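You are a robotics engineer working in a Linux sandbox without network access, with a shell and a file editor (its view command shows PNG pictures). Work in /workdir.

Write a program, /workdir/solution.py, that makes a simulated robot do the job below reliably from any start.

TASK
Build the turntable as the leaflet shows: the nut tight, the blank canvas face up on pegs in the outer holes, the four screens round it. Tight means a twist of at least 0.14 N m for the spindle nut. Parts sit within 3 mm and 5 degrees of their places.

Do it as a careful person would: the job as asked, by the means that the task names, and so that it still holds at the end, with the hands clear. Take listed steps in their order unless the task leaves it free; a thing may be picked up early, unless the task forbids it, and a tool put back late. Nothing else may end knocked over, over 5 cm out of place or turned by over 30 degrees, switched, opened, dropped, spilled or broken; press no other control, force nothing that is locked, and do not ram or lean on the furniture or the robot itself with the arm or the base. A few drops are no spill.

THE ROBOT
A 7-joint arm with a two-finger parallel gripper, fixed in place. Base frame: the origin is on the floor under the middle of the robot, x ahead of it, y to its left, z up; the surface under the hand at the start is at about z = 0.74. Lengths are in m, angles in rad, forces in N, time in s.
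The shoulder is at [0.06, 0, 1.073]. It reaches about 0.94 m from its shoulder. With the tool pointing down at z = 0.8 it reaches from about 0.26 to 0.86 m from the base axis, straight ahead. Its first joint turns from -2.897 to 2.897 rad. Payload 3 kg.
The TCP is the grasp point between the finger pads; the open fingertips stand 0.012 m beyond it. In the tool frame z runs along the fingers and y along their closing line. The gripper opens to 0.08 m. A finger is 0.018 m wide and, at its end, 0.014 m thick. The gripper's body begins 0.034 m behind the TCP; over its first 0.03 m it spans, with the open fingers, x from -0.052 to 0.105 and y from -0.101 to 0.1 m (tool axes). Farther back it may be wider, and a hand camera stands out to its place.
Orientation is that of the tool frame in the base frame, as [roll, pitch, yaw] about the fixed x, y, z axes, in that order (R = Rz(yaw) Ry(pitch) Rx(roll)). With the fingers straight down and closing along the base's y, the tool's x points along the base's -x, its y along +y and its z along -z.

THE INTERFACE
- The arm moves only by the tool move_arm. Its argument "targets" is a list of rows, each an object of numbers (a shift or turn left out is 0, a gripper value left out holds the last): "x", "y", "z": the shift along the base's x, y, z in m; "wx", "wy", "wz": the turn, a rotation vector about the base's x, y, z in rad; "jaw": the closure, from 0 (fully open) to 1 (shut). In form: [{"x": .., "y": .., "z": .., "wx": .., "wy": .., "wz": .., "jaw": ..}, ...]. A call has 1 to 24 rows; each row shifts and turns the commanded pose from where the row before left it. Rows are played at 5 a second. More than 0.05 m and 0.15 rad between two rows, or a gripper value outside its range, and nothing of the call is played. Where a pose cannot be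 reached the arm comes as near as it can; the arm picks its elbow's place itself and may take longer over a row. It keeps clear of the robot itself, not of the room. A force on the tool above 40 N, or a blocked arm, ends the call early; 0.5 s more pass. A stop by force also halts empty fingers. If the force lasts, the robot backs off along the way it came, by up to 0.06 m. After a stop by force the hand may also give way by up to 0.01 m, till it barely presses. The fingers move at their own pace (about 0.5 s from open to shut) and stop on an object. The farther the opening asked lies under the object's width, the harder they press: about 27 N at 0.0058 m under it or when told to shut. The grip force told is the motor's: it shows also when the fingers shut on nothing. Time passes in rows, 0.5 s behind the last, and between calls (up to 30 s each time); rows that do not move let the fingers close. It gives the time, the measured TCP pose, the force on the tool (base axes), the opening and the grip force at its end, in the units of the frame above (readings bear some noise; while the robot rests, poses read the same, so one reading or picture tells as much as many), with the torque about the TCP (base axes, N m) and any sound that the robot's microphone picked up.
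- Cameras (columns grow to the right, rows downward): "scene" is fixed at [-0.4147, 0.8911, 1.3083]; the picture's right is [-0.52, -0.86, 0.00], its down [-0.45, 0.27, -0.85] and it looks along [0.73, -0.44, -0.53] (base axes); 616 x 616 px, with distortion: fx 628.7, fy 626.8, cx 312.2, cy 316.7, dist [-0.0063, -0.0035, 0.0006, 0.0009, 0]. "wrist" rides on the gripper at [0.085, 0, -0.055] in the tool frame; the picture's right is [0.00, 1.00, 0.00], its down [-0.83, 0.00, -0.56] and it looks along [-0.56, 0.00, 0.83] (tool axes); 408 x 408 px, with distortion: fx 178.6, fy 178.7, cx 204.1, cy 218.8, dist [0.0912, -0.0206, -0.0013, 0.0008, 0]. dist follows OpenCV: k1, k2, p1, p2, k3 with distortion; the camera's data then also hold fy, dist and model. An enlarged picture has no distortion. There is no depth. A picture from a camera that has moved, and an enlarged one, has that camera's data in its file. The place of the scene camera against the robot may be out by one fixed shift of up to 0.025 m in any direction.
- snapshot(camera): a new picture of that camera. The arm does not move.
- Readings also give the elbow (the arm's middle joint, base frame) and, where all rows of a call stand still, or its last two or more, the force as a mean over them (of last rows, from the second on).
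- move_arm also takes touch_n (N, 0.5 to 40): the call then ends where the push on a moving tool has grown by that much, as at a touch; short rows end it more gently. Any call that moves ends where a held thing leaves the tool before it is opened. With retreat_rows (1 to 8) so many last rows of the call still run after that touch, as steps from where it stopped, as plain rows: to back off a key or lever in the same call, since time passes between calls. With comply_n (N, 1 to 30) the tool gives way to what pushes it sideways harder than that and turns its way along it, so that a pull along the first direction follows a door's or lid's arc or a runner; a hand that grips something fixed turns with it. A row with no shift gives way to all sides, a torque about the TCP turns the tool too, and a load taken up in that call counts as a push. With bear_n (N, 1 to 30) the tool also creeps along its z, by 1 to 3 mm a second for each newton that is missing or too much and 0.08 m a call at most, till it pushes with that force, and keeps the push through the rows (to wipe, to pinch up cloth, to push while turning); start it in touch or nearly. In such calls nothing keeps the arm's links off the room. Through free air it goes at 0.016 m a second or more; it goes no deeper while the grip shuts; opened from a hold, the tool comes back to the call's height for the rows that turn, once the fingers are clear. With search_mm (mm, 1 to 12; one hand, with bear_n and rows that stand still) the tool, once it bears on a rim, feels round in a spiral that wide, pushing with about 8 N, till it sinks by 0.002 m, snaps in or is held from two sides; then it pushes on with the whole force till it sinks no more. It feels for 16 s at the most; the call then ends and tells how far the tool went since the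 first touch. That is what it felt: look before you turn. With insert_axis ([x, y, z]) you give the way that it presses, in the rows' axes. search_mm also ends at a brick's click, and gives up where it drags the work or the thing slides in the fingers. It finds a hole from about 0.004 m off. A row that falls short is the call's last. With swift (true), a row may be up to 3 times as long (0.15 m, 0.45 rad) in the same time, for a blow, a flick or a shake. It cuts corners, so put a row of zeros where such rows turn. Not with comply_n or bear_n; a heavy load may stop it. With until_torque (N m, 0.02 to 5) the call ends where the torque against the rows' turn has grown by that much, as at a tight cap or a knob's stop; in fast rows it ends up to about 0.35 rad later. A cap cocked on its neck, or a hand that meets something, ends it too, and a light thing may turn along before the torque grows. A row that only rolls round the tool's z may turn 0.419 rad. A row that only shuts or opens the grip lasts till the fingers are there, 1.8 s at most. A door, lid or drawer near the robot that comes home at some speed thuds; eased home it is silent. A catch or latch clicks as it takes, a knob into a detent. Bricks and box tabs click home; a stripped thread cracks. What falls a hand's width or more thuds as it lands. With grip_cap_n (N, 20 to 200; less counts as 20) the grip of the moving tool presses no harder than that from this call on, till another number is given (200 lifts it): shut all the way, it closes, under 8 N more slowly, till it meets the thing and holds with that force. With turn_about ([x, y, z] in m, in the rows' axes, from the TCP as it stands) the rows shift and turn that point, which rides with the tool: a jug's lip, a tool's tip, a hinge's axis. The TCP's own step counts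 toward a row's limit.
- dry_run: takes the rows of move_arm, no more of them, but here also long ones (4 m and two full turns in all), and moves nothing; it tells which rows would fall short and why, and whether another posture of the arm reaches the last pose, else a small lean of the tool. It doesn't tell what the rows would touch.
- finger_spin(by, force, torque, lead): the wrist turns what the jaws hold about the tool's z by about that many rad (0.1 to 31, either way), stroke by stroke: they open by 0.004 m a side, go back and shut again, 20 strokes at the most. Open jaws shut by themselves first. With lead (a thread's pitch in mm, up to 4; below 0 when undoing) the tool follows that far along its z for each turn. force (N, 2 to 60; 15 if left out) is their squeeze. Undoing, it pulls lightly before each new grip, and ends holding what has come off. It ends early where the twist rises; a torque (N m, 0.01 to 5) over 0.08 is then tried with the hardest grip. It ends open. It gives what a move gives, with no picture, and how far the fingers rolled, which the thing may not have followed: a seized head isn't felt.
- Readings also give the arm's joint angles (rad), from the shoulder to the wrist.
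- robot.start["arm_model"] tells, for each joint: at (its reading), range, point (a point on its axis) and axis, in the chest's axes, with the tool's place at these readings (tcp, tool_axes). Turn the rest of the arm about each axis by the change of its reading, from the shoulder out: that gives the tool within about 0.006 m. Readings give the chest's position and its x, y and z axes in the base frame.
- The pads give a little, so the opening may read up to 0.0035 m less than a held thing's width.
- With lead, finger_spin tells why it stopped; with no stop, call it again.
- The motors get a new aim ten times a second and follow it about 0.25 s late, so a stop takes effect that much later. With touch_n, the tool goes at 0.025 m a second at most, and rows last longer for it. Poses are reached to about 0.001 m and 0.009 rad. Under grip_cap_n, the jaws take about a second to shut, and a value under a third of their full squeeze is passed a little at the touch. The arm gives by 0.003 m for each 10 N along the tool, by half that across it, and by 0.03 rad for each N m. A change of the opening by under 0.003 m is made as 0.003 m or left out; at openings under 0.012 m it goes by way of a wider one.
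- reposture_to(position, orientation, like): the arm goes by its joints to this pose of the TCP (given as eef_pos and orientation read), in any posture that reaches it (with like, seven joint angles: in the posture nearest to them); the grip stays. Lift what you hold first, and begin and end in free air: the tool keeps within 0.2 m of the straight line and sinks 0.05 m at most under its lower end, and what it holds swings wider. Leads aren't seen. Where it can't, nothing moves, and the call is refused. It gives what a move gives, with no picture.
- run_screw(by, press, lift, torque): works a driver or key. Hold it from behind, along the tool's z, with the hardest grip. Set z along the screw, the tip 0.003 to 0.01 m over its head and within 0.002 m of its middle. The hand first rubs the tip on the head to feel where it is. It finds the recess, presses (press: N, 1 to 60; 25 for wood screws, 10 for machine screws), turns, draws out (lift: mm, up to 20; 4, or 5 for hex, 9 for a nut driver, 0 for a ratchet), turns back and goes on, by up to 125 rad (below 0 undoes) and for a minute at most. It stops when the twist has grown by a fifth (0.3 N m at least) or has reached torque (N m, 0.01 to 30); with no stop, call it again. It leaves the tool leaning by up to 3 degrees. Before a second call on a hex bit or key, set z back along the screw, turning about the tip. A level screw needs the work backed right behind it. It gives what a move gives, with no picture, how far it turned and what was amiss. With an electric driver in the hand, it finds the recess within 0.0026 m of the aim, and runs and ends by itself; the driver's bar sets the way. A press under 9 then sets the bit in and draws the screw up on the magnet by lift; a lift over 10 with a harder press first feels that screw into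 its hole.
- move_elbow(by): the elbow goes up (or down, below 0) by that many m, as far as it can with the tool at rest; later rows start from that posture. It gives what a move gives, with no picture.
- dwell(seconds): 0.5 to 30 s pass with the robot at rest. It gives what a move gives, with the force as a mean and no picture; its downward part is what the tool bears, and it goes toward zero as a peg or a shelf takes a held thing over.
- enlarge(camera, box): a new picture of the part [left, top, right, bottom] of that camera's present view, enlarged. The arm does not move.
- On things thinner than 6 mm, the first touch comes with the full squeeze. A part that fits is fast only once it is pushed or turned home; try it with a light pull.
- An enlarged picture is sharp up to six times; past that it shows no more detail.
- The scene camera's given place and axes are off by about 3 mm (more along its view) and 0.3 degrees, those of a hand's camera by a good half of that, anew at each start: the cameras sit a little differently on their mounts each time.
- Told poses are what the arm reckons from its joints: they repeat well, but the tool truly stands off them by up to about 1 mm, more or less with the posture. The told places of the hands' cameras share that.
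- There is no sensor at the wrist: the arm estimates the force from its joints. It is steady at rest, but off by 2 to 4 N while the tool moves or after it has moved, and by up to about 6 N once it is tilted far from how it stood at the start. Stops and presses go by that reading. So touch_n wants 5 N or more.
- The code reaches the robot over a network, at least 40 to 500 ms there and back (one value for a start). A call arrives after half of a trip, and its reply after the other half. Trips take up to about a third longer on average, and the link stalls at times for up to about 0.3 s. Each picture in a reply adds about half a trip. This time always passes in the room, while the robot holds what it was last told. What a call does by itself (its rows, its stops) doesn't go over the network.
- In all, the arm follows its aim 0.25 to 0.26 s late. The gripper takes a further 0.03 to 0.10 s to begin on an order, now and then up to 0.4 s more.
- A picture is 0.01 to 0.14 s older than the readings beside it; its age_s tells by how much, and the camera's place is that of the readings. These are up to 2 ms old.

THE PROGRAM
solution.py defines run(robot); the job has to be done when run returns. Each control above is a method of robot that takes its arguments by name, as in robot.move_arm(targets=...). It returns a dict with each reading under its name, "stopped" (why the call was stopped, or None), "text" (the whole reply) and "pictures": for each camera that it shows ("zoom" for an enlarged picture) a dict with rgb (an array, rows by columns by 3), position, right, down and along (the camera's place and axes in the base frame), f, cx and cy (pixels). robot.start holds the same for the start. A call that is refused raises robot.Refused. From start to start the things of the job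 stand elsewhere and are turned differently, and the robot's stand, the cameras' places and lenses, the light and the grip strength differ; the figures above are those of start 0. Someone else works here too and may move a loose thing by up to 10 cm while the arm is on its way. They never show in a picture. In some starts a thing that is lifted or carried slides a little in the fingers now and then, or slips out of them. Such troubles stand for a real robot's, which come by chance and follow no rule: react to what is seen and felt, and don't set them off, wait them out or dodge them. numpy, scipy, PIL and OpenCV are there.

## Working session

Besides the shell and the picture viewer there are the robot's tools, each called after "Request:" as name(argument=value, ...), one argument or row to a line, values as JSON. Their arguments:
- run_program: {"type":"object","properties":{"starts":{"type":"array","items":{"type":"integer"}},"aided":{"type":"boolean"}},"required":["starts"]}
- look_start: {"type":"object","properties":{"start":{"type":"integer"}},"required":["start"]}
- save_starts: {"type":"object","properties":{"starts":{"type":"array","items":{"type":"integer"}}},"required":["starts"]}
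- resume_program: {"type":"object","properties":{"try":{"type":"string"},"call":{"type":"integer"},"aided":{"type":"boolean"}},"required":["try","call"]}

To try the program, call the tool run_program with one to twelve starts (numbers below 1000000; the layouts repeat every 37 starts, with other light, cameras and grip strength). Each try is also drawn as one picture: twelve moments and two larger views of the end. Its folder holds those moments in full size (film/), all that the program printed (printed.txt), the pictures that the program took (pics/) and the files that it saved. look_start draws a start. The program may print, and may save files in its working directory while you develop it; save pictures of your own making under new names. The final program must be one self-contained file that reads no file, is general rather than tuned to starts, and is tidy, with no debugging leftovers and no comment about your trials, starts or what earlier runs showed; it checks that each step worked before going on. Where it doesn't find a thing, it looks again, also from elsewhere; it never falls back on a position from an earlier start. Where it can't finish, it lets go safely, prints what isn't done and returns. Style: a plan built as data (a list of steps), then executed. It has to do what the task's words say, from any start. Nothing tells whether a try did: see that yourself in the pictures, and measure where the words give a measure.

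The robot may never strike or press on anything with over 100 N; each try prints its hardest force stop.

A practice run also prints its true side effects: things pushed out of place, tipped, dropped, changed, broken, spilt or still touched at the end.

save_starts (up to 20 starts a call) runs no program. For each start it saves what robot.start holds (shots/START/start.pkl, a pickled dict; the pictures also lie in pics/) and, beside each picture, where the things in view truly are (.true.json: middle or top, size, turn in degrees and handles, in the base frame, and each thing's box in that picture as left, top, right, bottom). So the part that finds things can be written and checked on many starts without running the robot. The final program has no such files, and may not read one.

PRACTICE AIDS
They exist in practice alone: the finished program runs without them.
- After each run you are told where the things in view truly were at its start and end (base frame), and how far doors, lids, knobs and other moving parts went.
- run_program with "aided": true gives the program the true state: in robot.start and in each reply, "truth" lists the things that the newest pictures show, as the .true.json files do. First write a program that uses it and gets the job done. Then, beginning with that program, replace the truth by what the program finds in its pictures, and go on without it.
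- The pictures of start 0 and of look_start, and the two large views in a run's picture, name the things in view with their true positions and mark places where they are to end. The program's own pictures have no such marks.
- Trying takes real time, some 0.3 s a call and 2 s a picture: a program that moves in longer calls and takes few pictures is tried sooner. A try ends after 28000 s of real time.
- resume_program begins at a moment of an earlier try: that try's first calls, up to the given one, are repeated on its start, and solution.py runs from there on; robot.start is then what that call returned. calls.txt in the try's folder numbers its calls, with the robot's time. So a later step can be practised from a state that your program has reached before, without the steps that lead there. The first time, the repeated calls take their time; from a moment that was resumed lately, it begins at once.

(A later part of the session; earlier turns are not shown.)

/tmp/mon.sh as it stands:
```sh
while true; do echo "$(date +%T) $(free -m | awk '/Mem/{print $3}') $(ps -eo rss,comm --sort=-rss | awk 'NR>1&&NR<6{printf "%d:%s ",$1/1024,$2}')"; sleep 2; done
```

View /workdir/dev/m.png

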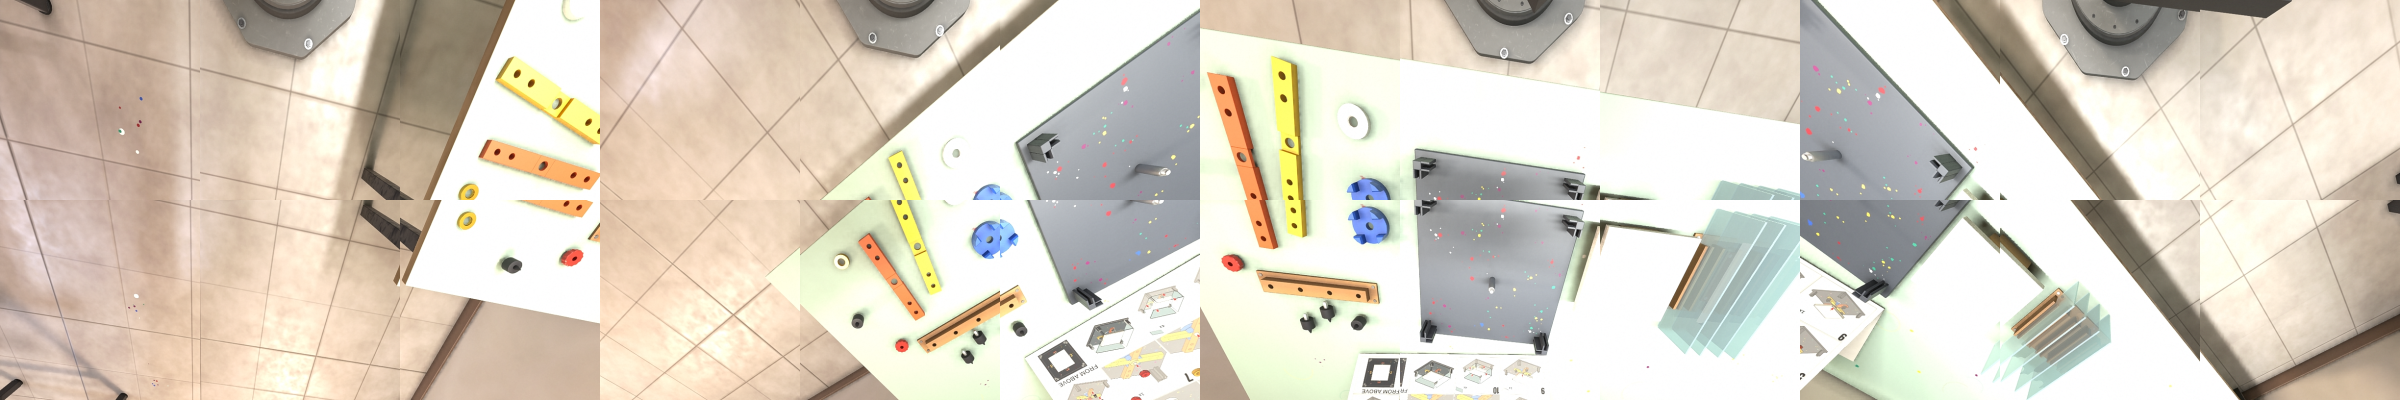

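```bash
cd /workdir; pkill -f mon.sh; wc -l src/*.py; cat src/a_head.py src/b_shapes.py
```

```text
   97 src/a_head.py
  137 src/b_shapes.py
  186 src/c_pictures.py
  324 src/d_finding.py
  193 src/e_arm.py
  166 src/f_planning.py
  396 src/g_handling.py
  221 src/h_building.py
  144 src/i_canvas.py
   69 src/j_screens.py
   40 src/z_run.py
 1973 total
"""Builds the pouring turntable from its loose parts, guided by the wrist camera."""
import contextlib
import itertools
from dataclasses import dataclass, replace

import cv2
import numpy as np
from scipy.spatial import ConvexHull, cKDTree
from scipy.spatial.transform import Rotation

MM = 0.001
DEG = np.pi / 180
TABLE = 0.74
UP = np.array([0.0, 0.0, 1.0])


class Trouble(Exception):
    """A step did not have the effect that it should have."""


# ---------------------------------------------------------------- poses (4 x 4 matrices)

def shift(x=0.0, y=0.0, z=0.0):
    T = np.eye(4)
    T[:3, 3] = x, y, z
    return T


def turn(x=0.0, y=0.0, z=0.0):
    T = np.eye(4)
    T[:3, :3] = cv2.Rodrigues(np.array([x, y, z], float))[0]
    return T


def from_axes(x, y, z, origin):
    T = shift(*origin)
    T[:3, :3] = Rotation.from_matrix(np.transpose([x, y, z])).as_matrix()
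    return T


def twist(six):
    return shift(*six[:3]) @ turn(*six[3:])


def untwist(T):
    return np.r_[T[:3, 3], Rotation.from_matrix(T[:3, :3]).as_rotvec()]


def inv(T):
    out = np.eye(4)
    out[:3, :3] = T[:3, :3].T
    out[:3, 3] = -T[:3, :3].T @ T[:3, 3]
    return out


def carry(T, points):
    return np.asarray(points) @ T[:3, :3].T + T[:3, 3]


def at(T):
    return T[:3, 3].copy()


def moved_to(T, point):
    out = T.copy()
    out[:3, 3] = point
    return out


def beneath(T, rest):
    """The pose rest, moved on its level to lie right under T."""
    return moved_to(rest, (T[0, 3], T[1, 3], rest[2, 3]))


def yaw_of(T):
    return np.arctan2(T[1, 0], T[0, 0])


def flat(x, y, z, yaw=0.0):
    return shift(x, y, z) @ turn(z=yaw)


def wrap(angle, period=2 * np.pi):
    return (angle + period / 2) % period - period / 2


def unit(v):
    return v / np.maximum(np.linalg.norm(v, axis=-1, keepdims=True), 1e-12)


def grid(*axes):
    return np.stack(np.meshgrid(*axes, indexing="ij"), -1).reshape(-1, len(axes))


def pointing_down(point, heading, lean=0.0):
    """The tool with its camera looking along heading; lean swings the fingers that way."""
    return flat(*point, heading) @ turn(y=np.pi - lean)


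# ---------------------------------------------------------------- shapes (sizes in mm)

def box(x, y, z):
    return grid(x, y, z) * MM


def lathe(*profile, centre=(0, 0), sides=36):
    """A convex solid of revolution from (radius, height) pairs."""
    a = np.arange(sides) * 2 * np.pi / sides
    return np.array([(centre[0] + r * c, centre[1] + r * s, z)
                     for r, z in profile for c, s in zip(np.cos(a), np.sin(a))]) * MM


def rim(radius, z, centre=(0, 0)):
    """The mouth of a hole, as a disc without thickness."""
    return lathe((radius, z - 0.01), (radius, z + 0.01), centre=centre)


def all_round(*solids):
    return [carry(turn(z=k * np.pi / 2), s) for k in range(4) for s in solids]


class Shape:
    """A union of convex solids, with points along its edges and over its skin.

    marks add edges without a body; telling picks the edge points that are worth looking for.
    """

    def __init__(self, *solids, marks=(), pitch=3 * MM, telling=lambda points: slice(None)):
        self.planes, self.balls, edges, skin = [], [], [], []
        for n, corners in enumerate([*solids, *marks]):
            hull = ConvexHull(corners)
            edges += self._edges(hull, pitch / 3)
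            if n < len(solids):
                self.planes.append(np.unique(hull.equations.round(6), axis=0))
                middle = (corners.min(0) + corners.max(0)) / 2
                self.balls.append((middle, np.linalg.norm(corners - middle, axis=1).max()))
                skin += [self._fill(*corners[face], max(pitch, hull.area ** 0.5 / 40)) for face in hull.simplices]
        self.solids, self.corners = solids, np.concatenate(solids)
        self.radius = np.linalg.norm(self.corners[:, :2], axis=1).max()
        edges = np.concatenate(edges, 1)
        self.points, self.runs, self.faces_a, self.faces_b = edges[:, telling(edges[0])]
        self.sharp = (self.faces_a * self.faces_b).sum(1) < np.cos(25 * DEG)
        skin = np.concatenate([self.points[self.sharp], *skin])
        self.skin = skin[np.unique(np.round(skin / pitch * 1.2), axis=0, return_index=True)[1]]

    @staticmethod
    def _edges(hull, pitch):
        found, normals = [], hull.equations[:, :3]
        for face, (corners, others) in enumerate(zip(hull.simplices, hull.neighbors)):
            for k, other in enumerate(others):
                if other > face and normals[face] @ normals[other] < 0.9999:
                    a, b = hull.points[np.delete(corners, k)]
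                    count = int(np.ceil(np.linalg.norm(b - a) / pitch - 0.05))
                    points = a + np.outer((np.arange(count) + 0.5) / max(count, 1), b - a)
                    found.append(np.stack(np.broadcast_arrays(points, unit(b - a), normals[face], normals[other])))
        return found

    @staticmethod
    def _fill(a, b, c, pitch):
        steps = [np.linspace(0, 1, 2 + int(np.linalg.norm(end - a) / pitch)) for end in (b, c)]
        s = grid(*steps)
        return a + s[s.sum(1) < 1.001] @ [b - a, c - a]

    def hides(self, points, eye, shrink=0.2 * MM):
        """Which of the points lie behind or inside the shape, seen from eye (shape's frame)."""
        hidden = np.zeros(len(points), bool)
        rays = eye - points
        for planes, (middle, radius) in zip(self.planes, self.balls):
            near = np.flatnonzero(~hidden & (np.linalg.norm(np.cross(unit(rays), middle - points), axis=1) < radius))
            height = points[near] @ planes[:, :3].T + planes[:, 3] + shrink
            rate = rays[near] @ planes[:, :3].T + 1e-12
            reach = -height / rate
            enter = np.where(rate < 0, reach, 0).max(1, initial=0)
            leave = np.where(rate > 0, reach, 1).min(1, initial=1)
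            hidden[near] = enter < leave
        return hidden


def finger(side):
    """The pad, tip and shank of a shut finger as the camera sees them, in the tool's frame."""
    pad, tip = box((-8.8, 8.8), (0.05, 9.5), (-5.7, 9.45)), box((-8.8, 8.8), (9.5, 14.45), (-5.7, 9.5))
    shank = np.r_[box((-9, 9), (8, 15.5), (-5.7,)), box((-10.5, 10.5), (15, 26.5), (-23, -36))]
    return [solid * (1, side, 1) for solid in (pad, tip, shank)]


def post():
    """A corner post of the base: its core and the flared walls of its two slots."""
    walls = [np.r_[box((106.2, 118.2), (back, slot), (14, 59.3)), box((106.2, 118.2), (back, mouth), (64,))]
             for back, slot, mouth in ((118.2, 122.25, 120.4), (130.15, 126.1, 128.05))]
    return [box((118.3, 129.9), (118.3, 129.9), (14, 63.8)), *walls, *[wall[:, [1, 0, 2]] for wall in walls]]


def lug():
    foot = [(12.5, 12.5), (26, 12.5), (12.5, 26), (20.3, 20.3)]
    top = [(14.5, 14.5), (25, 14.5), (14.5, 25), (20.3, 20.3)]
    return np.array([(*p, z) for ring, z in ((foot, 14), (foot, 28), (top, 32)) for p in ring]) * MM


def bar(notch):
    """An arm of the cross, with the heights between which its middle is solid."""
    halves = [box(ends, (-11.9, 11.9), (0, 14)) for ends in ((-97, -12.5), (12.5, 97))]
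    holes = [rim(4.35, 14, (x, 0)) for x in (-80, -55, 55, 80)]
    return Shape(*halves, box((-12.5, 12.5), (-11.9, 11.9), notch), marks=[*holes, rim(6.55, notch[1])])


def pinched_canvas(thickness):
    """The canvas gets thinner in a grip, and is seen edge-on: only its corners tell where it is."""
    return Shape(box((-75, 75), (-75, 75), 8.5 + np.array([-0.5, 0.5]) * thickness / MM),
                 telling=lambda points: (np.abs(points[:, :2]) > 65 * MM).all(1))


FINGERS = {side: Shape(*finger(side)) for side in (-1, 1)}
PALM = Shape(box((-32, 32), (-102, 102), (-125, -34)), pitch=20 * MM)
SPINDLE = Shape(lathe((6, 14), (6, 61.5), (5.1, 64)), lathe((4, 64), (4, 69.5), (3, 72)))
BASE = Shape(box((-140, 140), (-140, 140), (1, 13)), *all_round(*post()))
RING = Shape(lathe((20.9, 0), (20.9, 12)), marks=[rim(7.6, 12)])
HUB = Shape(lathe((28.9, 0), (28.9, 14)), *all_round(lug()), marks=[rim(6.4, 14)])
YELLOW, ORANGE = bar((0, 7)), bar((7, 14))
COLLAR = Shape(lathe((13.8, 0), (13.8, 9)), marks=[rim(7.5, 9)])
NUT = Shape(lathe((14.5, 4.6), (14.5, 14.2)), lathe((8, 0), (8, 4.6)), marks=[rim(4.15, 15)])
PEG = Shape(lathe((11.95, -9.9), (11.95, 10)), lathe((2.55, -23), (4.05, -19.5), (4.05, -9.9)),
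            lathe((4, 10), (4, 14.4), (1.25, 24.2)))
PEG_BODY = Shape(lathe((11.95, -9.9), (11.95, 10)))
CANVAS_THICK = 17 * MM
CANVAS = Shape(box((-75, 75), (-75, 75), (0, 17)))
SCREEN = Shape(np.r_[box((-116, 116), (-1.575, 1.575), (0,)), box((-112.7, 112.7), (-1.575, 1.575), (105,))])
HOLDER = Shape(box((-111, 111), (-21, 21), (0, 4)), box((-97, 97), (-12, 12), (4, 22)))
HOLDER_HOLES = grid((-81, -27, 27, 81), (0,), (22,)) * MM
STAND = Shape(box((-65, 65), (-35, 35), (-50, 0)), pitch=6 * MM)
RACK_SLOTS = [shift(y=y * MM) for y in (-48, -16, 16, 48)]
FULL_RACK = Shape(*[carry(slot, SCREEN.corners) for slot in RACK_SLOTS], pitch=6 * MM)
RACK = Shape(*[carry(slot, box((-60, 60), wall, (0, 30))) for slot in RACK_SLOTS for wall in ((-8, -2), (2, 8))],
             box((-73.6, 73.6), (-62, 62), (-6, 0)), pitch=6 * MM)
LEAFLET = Shape(np.r_[box((-200, 200), (0, 180), (0,)), box((-200, 200), (150,), (260,))], pitch=9 * MM)
```

```bash
cd /workdir; cat src/c_pictures.py
```

```text
# ---------------------------------------------------------------- pictures and fits

@dataclass(eq=False)
class Thing:
    """A thing is astray if it has fallen and may lie tilted on others."""
    name: str
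    shape: Shape
    pose: np.ndarray
    astray: bool = False


def camera_pose(data):
    return from_axes(data["right"], data["down"], data["along"], data["position"])


class Picture:
    """An undistorted wrist picture with the tool's pose and the camera's mounting error."""

    def __init__(self, data, tool, mount, opening, error):
        self.rgb = np.float32(data["rgb"])
        self.f, self.centre = data["f"], np.array([data["cx"], data["cy"]]) - 0.5
        self.tool, self.mount, self.opening = tool, mount, opening
        self.correct(error)
        self.held, self._tensors = [], {}

    def correct(self, error):
        self.camera = self.tool @ error @ self.mount
        self.eye = at(self.camera)

    def hand(self):
        fingers = [Thing("finger", shape, self.tool @ shift(y=side * self.opening / 2)) for side, shape in FINGERS.items()]
        return [Thing("palm", PALM, self.tool), *fingers]

    def project(self, points):
        local = (points - self.eye) @ self.camera[:3, :3]
        return self.centre + self.f * local[..., :2] / np.maximum(local[..., 2:], 1e-4)

    def on_level(self, pixels, z):
        rays = np.c_[(pixels - self.centre) / self.f, np.ones(len(pixels))] @ self.camera[:3, :3].T
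        return self.eye + rays * ((z - self.eye[2]) / np.minimum(rays[:, 2:], -1e-3))

    def holds(self, pixels, margin=2):
        return ((pixels >= margin) & (pixels <= len(self.rgb) - 1 - margin)).all(-1)

    def sees(self, points, things=(), hand=True):
        seen = self.holds(self.project(points))
        for thing in [*self.hand() * hand, *self.held, *things]:
            back, left = inv(thing.pose), np.flatnonzero(seen)
            seen[left] = ~thing.shape.hides(carry(back, points[left]), carry(back, self.eye))
        return seen

    def motion(self, points, frame):
        """Pixels moved by the points for a small shift and turn along the axes of frame."""
        axes = frame[:3, :3].T
        ways = np.concatenate([np.broadcast_to(axes, (len(points), 3, 3)),
                               np.cross(axes, (points - at(frame))[:, None])], 1)
        return (self.project(points[:, None] + 1e-5 * ways) - self.project(points)[:, None]) / 1e-5

    def tensor(self, blur):
        """Edge strength by direction (cosine and sine of twice its angle), 1 for a clear edge."""
        if blur not in self._tensors:
            smooth = cv2.GaussianBlur(self.rgb, (0, 0), 1.0)
            gx, gy = (cv2.Sobel(smooth, -1, *d, scale=1 / 8) for d in ((1, 0), (0, 1)))
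            parts = np.dstack([(gx * gx - gy * gy).sum(2), 2 * (gx * gy).sum(2), (gx * gx + gy * gy).sum(2)])
            floor = 8 * np.percentile(parts[..., 2], 40) + 1.0
            local = cv2.GaussianBlur(parts[..., 2], (0, 0), 1.5)
            strength = parts[..., :2] / (0.6 * parts[..., 2] + 0.4 * local + floor)[..., None]
            self._tensors[blur] = cv2.GaussianBlur(strength, (0, 0), blur) * max(1, blur / 1.6)
        return self._tensors[blur]


def sample(image, pixels):
    pixels = np.float32(pixels)
    return cv2.remap(image, pixels[..., 0], pixels[..., 1], cv2.INTER_LINEAR, borderMode=cv2.BORDER_REPLICATE)


def outline(thing, picture, others=(), spacing=4, hand=True):
    """The visible edge points of a thing, and the edges' normals in the picture."""
    shape = thing.shape
    to_eye = unit(carry(inv(thing.pose), picture.eye) - shape.points)
    front_a, front_b = ((to_eye * faces).sum(1) > np.sin(DEG) for faces in (shape.faces_a, shape.faces_b))
    index = np.flatnonzero((front_a != front_b) | (front_a & shape.sharp))
    points = carry(thing.pose, shape.points[index])
    pixels = picture.project(points)
    along = unit(picture.project(carry(thing.pose, shape.points[index] + 1e-4 * shape.runs[index])) - pixels)
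    keep = np.flatnonzero(picture.holds(pixels))
    keep = keep[picture.sees(points[keep], [thing, *others], hand)]
    cells = np.c_[pixels[keep] // spacing, np.abs(along[keep, 0]) > 0.7]
    keep = keep[np.unique(cells, axis=0, return_index=True)[1]]
    return points[keep], along[keep, ::-1] * (1, -1)


def edge_offsets(picture, points, normals, reach):
    """How far along its normal the nearest clear edge lies from each point, and its weight."""
    steps = np.arange(-reach - 2, reach + 2.1, 0.5)
    lines = picture.project(points)[:, None] + steps[:, None] * normals[:, None]
    aside = (normals[:, ::-1] * (1, -1))[:, None]
    profile = sum(sample(picture.rgb, lines + k * aside) for k in (-1.5, -0.5, 0.5, 1.5)) / 4
    profile = cv2.GaussianBlur(profile, (9, 1), 1.4)
    slope = np.linalg.norm(profile[:, 2:] - profile[:, :-2], axis=2)
    steps, before, middle, after = steps[2:-2], slope[:, :-2], slope[:, 1:-1], slope[:, 2:]
    clear = middle ** 2 / (middle ** 2 + (2.5 * np.percentile(slope, 30) + 1) ** 2)
    merit = (middle >= before) * (middle > after) * clear * middle ** 0.5 * np.exp(-(steps / reach) ** 2)
    best = np.arange(len(points)), merit.argmax(1)
    bend = np.minimum(before[best] - 2 * middle[best] + after[best], -1e-6)
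    offsets = steps[best[1]] + 0.25 * np.clip((before[best] - after[best]) / bend, -2, 2)
    return offsets, clear[best] ** 2 * (merit[best] > 0)


def measure(thing, picture, frame, reach, others=(), hand=True):
    """Equations that tie a small move of the thing to the edges near its outline."""
    points, normals = outline(thing, picture, others, hand=hand)
    if not len(points):
        return []
    rows = (picture.motion(points, frame) * normals[:, None]).sum(2)
    return [(rows, *edge_offsets(picture, points, normals, reach))]


def scan(thing, pictures, moves, frame, others=(), blur=2.0, hand=True, doubt=0):
    """The share of the outline that lies on edges, for each small move (six numbers in frame).

    As many points as doubt tells count as missed, so that a short outline counts for little.
    """
    total, count = np.zeros(len(moves)), doubt
    for picture in pictures:
        points, normals = outline(thing, picture, others, 4 + 2 * blur, hand)
        if len(points):
            pixels = picture.project(points) + np.tensordot(moves, picture.motion(points, frame), (1, 1))
            doubled = np.c_[normals[:, 0] ** 2 - normals[:, 1] ** 2, 2 * normals[:, 0] * normals[:, 1]]
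            total += ((sample(picture.tensor(blur), pixels) * doubled).sum(2) * picture.holds(pixels, 0)).sum(1)
            count += len(points)
    return total / max(count, 1)


def solve(rows, offsets, weights, spread, strayed, tolerance):
    """A robust least-squares step, held back by the expected spread of each unknown."""
    step = np.zeros(len(spread))
    for scale in (2.0, 1.4, 1.0, 1.0):
        agree = weights / (1 + ((offsets - rows @ step) / (scale * tolerance)) ** 2) ** 2
        scaled = rows * spread
        normal = scaled.T @ (scaled * agree[:, None]) / 4 + np.eye(len(spread))
        step = spread * np.linalg.solve(normal, scaled.T @ (agree * offsets) / 4 - strayed / spread)
    return step


def fit(thing, pictures, spread, others=(), axes=None, reaches=(6, 4, 3, 2, 2)):
    """Moves the thing onto its edges in the pictures; returns the share of them that agree.

    spread tells how far it may be off along and about the axes (those of the base by default).
    """
    spread, strayed, share = np.maximum(spread, 1e-7), np.zeros(6), 0.0
    for reach in reaches:
        frame = moved_to(np.eye(4) if axes is None else axes, at(thing.pose))
        found = sum((measure(thing, picture, frame, reach, others) for picture in pictures), [])
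        if not found:
            return 0.0
        rows, offsets, weights = map(np.concatenate, zip(*found))
        step = solve(rows, offsets, weights, spread, strayed, reach / 2)
        strayed += step
        thing.pose = frame @ twist(step) @ inv(frame) @ thing.pose
        share = np.mean(weights * (np.abs(offsets - rows @ step) < 1.5))
    return share


def camera_error(pictures):
    """The camera's mounting error in the tool's frame, from pictures of the fingers."""
    for picture in pictures:
        picture.correct(np.eye(4))
    frame, spread = shift(z=3 * MM), np.r_[[2 * MM] * 3, [0.002] * 3]
    moves = np.c_[grid(*[np.arange(-6, 6.1, 0.6) * MM] * 3), np.zeros((21 ** 3, 3))]
    scores = sum(scan(finger, [p], moves, p.tool, blur=3, hand=False) for p in pictures for finger in p.hand()[1:])
    strayed, steps = np.zeros(6), moves[scores.argmax()]
    hand = np.eye(4)
    for reach in (8, 6, 4, 3, 2, 2):
        strayed += steps
        hand = frame @ twist(steps) @ inv(frame) @ hand
        found = []
        for picture in pictures:
            picture.correct(inv(hand))
            for finger in picture.hand()[1:]:
                found += measure(finger, picture, picture.tool @ frame, reach, hand=False)
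        rows, offsets, weights = map(np.concatenate, zip(*found))
        steps = solve(rows, offsets, weights, spread, strayed, reach / 2)
    return inv(hand), np.mean(weights * (np.abs(offsets) < 1.5))
```

```bash
cd /workdir; cat src/d_finding.py
```

```text
# ---------------------------------------------------------------- finding things

# Ranges of purpleness, warmth and brightness (logarithms), all counted from the table's.
COLOURS = {
    "table": ((-0.09, 0.06), (-0.15, 0.3), (-0.8, 0.5)),
    "white": ((0.07, 0.35), (-0.25, 0.15), (-0.03, 3)),
    "paper": ((0.09, 0.35), (-0.15, 0.25), (-0.3, 3)),
    "glass": ((0.04, 0.2), (-0.4, 0.1), (-0.7, 0.0)),
    "grey": ((0.14, 0.45), (-0.3, 0.05), (-1.5, -0.25)),
    "black": ((0.05, 0.5), (-0.25, 0.25), (-5, -0.45)),
    "blue": ((0.1, 1.2), (-3, -0.5), (-3, 1)),
    "wood": ((-0.15, 0.35), (0.45, 1.15), (-2.5, 0.1)),
    "yellow": ((-4, -0.15), (0.7, 5), (-1.2, 1)),
    "brass": ((-3, -0.1), (0.3, 3), (-2, 1)),
    "orange": ((0.1, 0.9), (1.0, 3), (-2, 1)),
    "red": ((0.6, 3), (0.6, 3), (-3, 1)),
}
LYING = turn(y=np.pi / 2)


@dataclass(eq=False)
class Kind:
    """What a thing looks like: period is the turn that leaves it looking the same, 0 if it is round."""
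    shape: Shape
    colour: str
    period: float
    level: float
    foot: float = 0.0


KINDS = {
    "base": Kind(BASE, "grey", np.pi / 2, 14 * MM),
    "canvas": Kind(CANVAS, "white", np.pi / 2, 17 * MM, 50 * MM),
    "leaflet": Kind(LEAFLET, "paper", 2 * np.pi, 0.0),
    "holder": Kind(HOLDER, "wood", np.pi, 10 * MM),
    "rack": Kind(FULL_RACK, "glass", np.pi, 50 * MM, 6 * MM),
    "screen": Kind(SCREEN, "glass", np.pi, 50 * MM, 6 * MM),
    "yellow arm": Kind(YELLOW, "yellow", np.pi, 12 * MM),
    "orange arm": Kind(ORANGE, "orange", np.pi, 12 * MM),
    "hub": Kind(HUB, "blue", np.pi / 2, 14 * MM),
    "slide ring": Kind(RING, "white", 0, 10 * MM),
    "nut": Kind(NUT, "red", 0, 12 * MM),
    "collar": Kind(COLLAR, "brass", 0, 7 * MM),
    "peg": Kind(PEG, "black", 0, -3 * MM, 23 * MM),
}


def family(name):
    return name.rstrip(" 1234")


def kind_of(name):
    return KINDS[family(name)]


def lies(thing):
    return abs(thing.pose[2, 2]) < 0.6


def distance(thing, point):
    return np.linalg.norm(carry(thing.pose, thing.shape.skin) - point, axis=1).min()


def leeway(thing):
    """How far a thing that rests on something may be off."""
    height, tilt = (3 * MM, 0.1) if thing.astray else (0.5 * MM, 0)
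    return np.r_[5 * MM, 5 * MM, height, tilt, tilt, 0.1 * bool(kind_of(thing.name).period or lies(thing))]


def fit_resting(thing, pictures, spread, others, **options):
    """Fits a thing that keeps its height unless it is astray."""
    before = thing.pose
    share = fit(thing, pictures, spread, others, turn(z=yaw_of(before)), **options)
    if not thing.astray:
        thing.pose = moved_to(thing.pose, at(beneath(thing.pose, before)))
    return share


def resting_poses(kind, place, known):
    """The ways in which a thing may rest at a place."""
    if any(t.shape is BASE and np.abs(carry(inv(t.pose), at(place))[:2]).max() < 0.14 for t in known):
        place = shift(z=14 * MM) @ place
    if kind.shape is HUB:
        return [place @ turn(z=yaw) for yaw in np.arange(0, kind.period, 6 * DEG)]
    if kind.shape is not PEG:
        return [place]
    for holder in (t for t in known if t.shape is HOLDER):
        for hole in carry(holder.pose, HOLDER_HOLES):
            if np.linalg.norm((hole - at(place))[:2]) < 14 * MM:
                return [shift(*hole + 10 * MM * UP)]
    return [place, *[place @ flat(0, 0, -11 * MM, yaw) @ LYING for yaw in np.arange(0, np.pi, np.pi / 10)]]


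def propped(shape, pose, ground, steps):
    """The pose raised, and tilted in ever finer steps, to lie as low as the ground lets it."""
    points, middle = shape.skin[::1 + len(shape.skin) // 500], shape.skin.mean(0)
    for step in steps:
        pivot = shift(*carry(pose, middle))
        poses = [pivot @ turn(x, y) @ inv(pivot) @ pose for x, y in grid(*[np.arange(-3, 4) * step] * 2)]
        lifts = [(ground(skin) - skin[:, 2]).max() for skin in (carry(T, points) for T in poses)]
        pose = shift(z=min(lifts)) @ poses[np.argmin(lifts)]
    return pose


def fallen_poses(kind, place, ground):
    """The ways in which a thing may lie at a place after a fall."""
    poses = [] if kind.shape is PEG else [propped(kind.shape, pose, ground, np.array([12, 4, 1.3]) * DEG)
                                          for pose in resting_poses(kind, place, [])]
    if kind.shape in (PEG, RING, COLLAR):
        centred = shift(z=-kind.shape.corners[:, 2].mean())
        poses += [propped(kind.shape, place @ turn(z=yaw) @ LYING @ centred, ground, [0])
                  for yaw in np.arange(0, np.pi, np.pi / 10)]
    return poses


def search_steps(thing, pictures, within, blur):
    pixel = min((np.linalg.norm(at(thing.pose) - p.eye) / p.f for p in pictures), default=1)
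    return np.linspace(-within, within, 2 * min(int(np.ceil(within / (pixel * blur))), 20) + 1)


def snap(thing, pictures, others=(), within=6 * MM, turning=0.0, blur=2.0):
    """Moves the thing over the table to where its outline meets most edges."""
    steps, radius = search_steps(thing, pictures, within, blur), thing.shape.radius
    x, y, yaw = grid(steps, steps, search_steps(thing, pictures, turning * radius, blur) / radius).T
    moves, frame = np.c_[x, y, 0 * x, 0 * x, 0 * x, yaw], shift(*at(thing.pose))
    scores = scan(thing, pictures, moves, frame, others, blur)
    thing.pose = frame @ twist(moves[scores.argmax()]) @ inv(frame) @ thing.pose
    return scores.max()


def agreement(thing, picture):
    """How much of the thing's outline lies right on edges; a short outline counts for little."""
    points, normals = outline(thing, picture, spacing=2)
    if not len(points):
        return 0.0
    offsets, weights = edge_offsets(picture, points, normals, 3)
    return (weights * np.exp(-1.5 * offsets ** 2)).sum() / (len(points) + 200)


def find_in_hand(thing, picture):
    """Moves a held thing to where it has slid between the pads; returns the share of edges that agree."""
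    pads, expected, guesses = picture.tool @ shift(z=3 * MM), thing.pose, []
    moves = grid(search_steps(thing, [picture], 10 * MM, 3), (-0.4 * MM, 0, 0.4 * MM), np.arange(-3, 4) * MM, 0, 0, 0)

    def likelihood(pose):
        slide = untwist(inv(pads) @ pose @ inv(expected) @ pads)
        pinched = (np.abs(carry(inv(pads) @ pose, thing.shape.skin)[:, ::2]) < 12 * MM).all(1).any()
        return pinched * max(1 - 0.4 * abs(slide[4]) - 4 * np.linalg.norm(slide[:3]), 0)

    for depth, angle in grid(np.arange(-12, 25, 6) * MM, np.arange(-24, 25, 3) * DEG):
        guess = Thing(thing.name, thing.shape, pads @ shift(z=depth) @ turn(y=angle) @ inv(pads) @ expected)
        scores = scan(guess, [picture], moves, pads, blur=2.5)
        guess.pose = pads @ twist(moves[scores.argmax()]) @ inv(pads) @ guess.pose
        guesses.append((scores.max() * likelihood(guess.pose), guess))
    spread = np.array([20 * MM, MM, 20 * MM, 0.02, 0.3, 0.15 if thing.shape is HUB else 0.02])
    share = fit(thing, [picture], (0.3 * MM, MM, 0.3 * MM, 0.02, 0.002, 0.02), axes=pads, reaches=(3, 2, 2))
    results = [(1.06 * agreement(thing, picture), share, thing.pose)]
    for _, guess in sorted(guesses, key=lambda entry: -entry[0])[:14]:
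        share = fit(guess, [picture], spread, axes=pads, reaches=(6, 5, 4, 3, 2, 2))
        results.append((agreement(guess, picture) * likelihood(guess.pose), share, guess.pose))
    merit, share, thing.pose = max(results, key=lambda result: result[0])
    return share * (merit > 0)


def turn_cone_right(peg, pictures, others=()):
    """A peg's cone is black and its pin bright; turns it end for end if it was taken the other way."""
    ends = []
    for end in (1, -1):
        points = carry(peg.pose, grid((-1.5, 0, 1.5), (-1.5, 0, 1.5), (13 * end, 15 * end, 17 * end)) * MM)
        body = Thing("body", PEG_BODY, peg.pose)
        shades = [sample(p.rgb, p.project(points)[None])[0, p.sees(points, [body, *others]), 1]
                  / sample(p.rgb, p.project(carry(peg.pose, PEG_BODY.skin * 0.7))[None])[0, :, 1].mean() for p in pictures]
        ends.append(np.concatenate([*shades, [1.5] * 4]).mean())
    if ends[0] > ends[1]:
        peg.pose = peg.pose @ turn(x=np.pi)


def fill(mask, pixels, value=1):
    cv2.fillConvexPoly(mask, cv2.convexHull(np.int32(np.clip(pixels, -1e5, 1e5) * 16)), value, shift=4)


class Survey:
    """Pictures of the table from above, and the search for things in them."""
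    CELL, CORNER, SIZE = 3 * MM, np.array([-0.4, -0.8]), (480, 630)

    def __init__(self, pictures):
        mix = np.float32([(1, 1, 0), (-2, 0, 1), (1, -1, 0)])
        shades = [np.log(cv2.GaussianBlur(p.rgb, (0, 0), 0.8) + 3) @ mix for p in pictures]
        pixels = np.concatenate([cv2.blur(shade, (5, 5))[::8, ::8].reshape(-1, 3) for shade in shades])
        low, high = np.percentile(pixels[:, 0], (3, 13))
        table = np.median(pixels[(pixels[:, 0] > low) & (pixels[:, 0] < high)], axis=0)
        self.shades = {}
        for picture, shade in zip(pictures, shades):
            bare = (np.abs(shade[..., :2] - table[:2]) < (0.05, 0.2)).all(2)
            if bare.mean() > 0.03:
                self.shades[picture] = shade - np.float32([*table[:2], np.median(shade[bare, 2])])
        bare = cv2.morphologyEx(np.uint8(self.plan_view("table", TABLE) > 0.5), cv2.MORPH_OPEN, np.ones((7, 7)))
        if not bare.any():
            raise Trouble("the table is not in sight")
        self.table = np.zeros(self.SIZE, np.uint8)
        fill(self.table, cv2.findNonZero(bare))

    @staticmethod
    def likeness(shade, colour):
        low, high = np.float32(COLOURS[colour]).T
        a, b, c = cv2.split(np.clip(np.minimum(shade - low, high - shade) * np.float32([25, 10, 7]) + 0.5, 0, 1))
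        return a * b * c

    def plan_view(self, colour, z, known=()):
        """How well each cell of the level z has the colour, where no known thing covers it."""
        total = np.zeros((*self.SIZE, 2), np.float32)
        for picture, shade in self.shades.items():
            lens = np.array([(picture.f, 0, picture.centre[0]), (0, picture.f, picture.centre[1]), (0, 0, 1)])
            cells = np.transpose([(0, self.CELL, 0), (self.CELL, 0, 0), np.r_[self.CORNER, z] - picture.eye])
            free = np.ones(shade.shape[:2], np.float32)
            for thing in known:
                for solid in thing.shape.solids:
                    fill(free, picture.project(carry(thing.pose, solid)), 0)
            free = cv2.erode(free, np.ones((5, 5)))
            total += cv2.warpPerspective(cv2.blur(np.dstack([self.likeness(shade, colour) * free, free]), (3, 3)),
                                         lens @ picture.camera[:3, :3].T @ cells, self.SIZE[::-1],
                                         flags=cv2.INTER_LINEAR | cv2.WARP_INVERSE_MAP)
        return total[..., 0] / np.maximum(total[..., 1], 0.8)

    def cells(self, points):
        return tuple(np.clip(np.int32((points[:, :2] - self.CORNER) / self.CELL + 0.5), 0, np.subtract(self.SIZE, 1)).T)

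    def heights(self, things):
        """The height of the top of the things over each cell."""
        heights = np.full(self.SIZE, TABLE)
        solids = [carry(t.pose, solid) for t in things for solid in t.shape.solids]
        for solid in sorted(solids, key=lambda solid: solid[:, 2].max()):
            fill(heights, (solid[:, 1::-1] - self.CORNER[::-1]) / self.CELL, solid[:, 2].max())
        return heights

    def places(self, kind, known, rise=0.0):
        """The poses at which the kind's colour fills its footprint best, if it lies so much above the table."""
        view = self.plan_view(kind.colour, TABLE + rise + kind.foot + kind.level, known)
        half = int(kind.shape.radius / self.CELL) + 4
        best, yaws, poses = np.zeros(self.SIZE, np.float32), np.zeros(self.SIZE), []
        first, last = (-135 * DEG, 46 * DEG) if kind.shape is LEAFLET else (0, kind.period or DEG)
        for yaw in np.arange(first, last, 5 * DEG):
            inside = np.zeros((2 * half + 1, 2 * half + 1), np.float32)
            fill(inside, carry(turn(z=yaw), kind.shape.corners)[:, 1::-1] / self.CELL + half)
            around = cv2.dilate(inside, np.ones((7, 7))) - inside
            score = cv2.filter2D(view, -1, inside / inside.sum() - 0.6 * around / around.sum()) * self.table
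            yaws[score > best] = yaw
            best = np.maximum(best, score)
        while len(poses) < 8 and best.max() > 0.08:
            i, j = np.unravel_index(best.argmax(), best.shape)
            poses.append(flat(*self.CORNER + self.CELL * np.array([i, j]), TABLE + kind.foot, yaws[i, j]))
            cv2.circle(best, (int(j), int(i)), max(6, half // 2), 0, -1)
        return poses

    def showing(self, thing):
        points = carry(thing.pose, thing.shape.skin[::7])
        return [p for p in self.shades if p.holds(p.project(points)).mean() > 0.02]

    def colour_share(self, thing, colour, others):
        """The share of the thing's visible skin that has the colour."""
        points, shares = carry(thing.pose, thing.shape.skin[::1 + len(thing.shape.skin) // 600]), [[0.0] * 10]
        for picture in self.showing(thing):
            likeness = self.likeness(sample(self.shades[picture], picture.project(points)[None]), colour)[0]
            shares.append(likeness[picture.sees(points, [thing, *others], hand=False)])
        return np.concatenate(shares).mean()

    def settle(self, guesses, known):
        """The one of the guesses for a place that fits the pictures best, and how well it does."""
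        kind, pictures = kind_of(guesses[0].name), self.showing(guesses[0])
        near = [t for t in known if distance(t, at(guesses[0].pose)) < 0.1]
        if kind.shape in (LEAFLET, FULL_RACK):
            snap(guesses[0], pictures, near, 40 * MM, 9 * DEG, blur=4)
        scores = [snap(thing, pictures, near, 9 * MM, 3 * DEG * (len(guesses) == 1)) for thing in guesses]
        results = []
        for k in np.argsort(scores)[::-1][:3]:
            thing = guesses[k]
            fit_resting(thing, pictures, leeway(thing), near, reaches=(4, 3, 2, 2))
            if kind.shape is PEG and lies(thing):
                turn_cone_right(thing, pictures, near)
            share = scan(thing, pictures, np.zeros((1, 6)), thing.pose, near, 1.0, doubt=1.6 * kind.shape.radius / MM)[0]
            results.append((share * self.colour_share(thing, kind.colour, near) ** 0.3, thing))
        return max(results, key=lambda result: result[0])

    def find(self, name, known, seats=(), left_at=None):
        """The thing of that name, apart from the known ones, or None.

        With seats, it was on its way to one of them. It may then have fallen on top of other things,
        most likely near the point where it left the hand.
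        """
        def rank(result):
            merit, thing = result
            return merit * (max(0.9 - 1.5 * np.linalg.norm((at(thing.pose) - left_at)[:2]), 0.45) if thing.astray else 1)

        kind = kind_of(name)
        covering = [t for t in known if t.shape is not (HOLDER if kind.shape is PEG else BASE)]
        groups = [[Thing(name, kind.shape, pose) for pose in resting_poses(kind, place, known)]
                  for place in self.places(kind, covering)]
        if seats:
            heights = self.heights([t for t in known if t.shape is not SPINDLE])
            covering = [t for t in known if t.shape not in (BASE, SPINDLE, HOLDER, RING, HUB, YELLOW, ORANGE, COLLAR)]
            groups += [[Thing(name, kind.shape, seat)] for seat in seats]
            groups += [[Thing(name, kind.shape, pose, True)
                        for pose in fallen_poses(kind, place, lambda points: heights[self.cells(points)])]
                       for rise in (10 * MM, 30 * MM, 54 * MM) for place in self.places(kind, covering, rise)]
        results = [(merit, thing) for merit, thing in (self.settle(guesses, known) for guesses in groups) if not any(
            t.shape is thing.shape and np.linalg.norm(at(t.pose) - at(thing.pose)) < 18 * MM for t in known)]
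        merit, thing = max(results, key=rank, default=(0, None))
        return thing if merit > 0.17 else None

    def free_spots(self, things, shoulder):
        """Places on the table within easy reach, those with most room round them first."""
        free = self.table * (self.heights(things) == TABLE)
        room = np.minimum(cv2.distanceTransform(free, cv2.DIST_L2, 5) * self.CELL, 0.12).ravel()
        points = self.CORNER + self.CELL * grid(*map(np.arange, self.SIZE))
        radius = np.linalg.norm(points - shoulder[:2], axis=1)
        room *= (radius > 0.33) & (radius < 0.72)
        while room.max() > 0.035:
            yield points[room.argmax()]
            room[np.linalg.norm(points - points[room.argmax()], axis=1) < 0.06] = 0

    def on_table(self, points):
        return cv2.erode(self.table, np.ones((9, 9)))[self.cells(points)].all()
```

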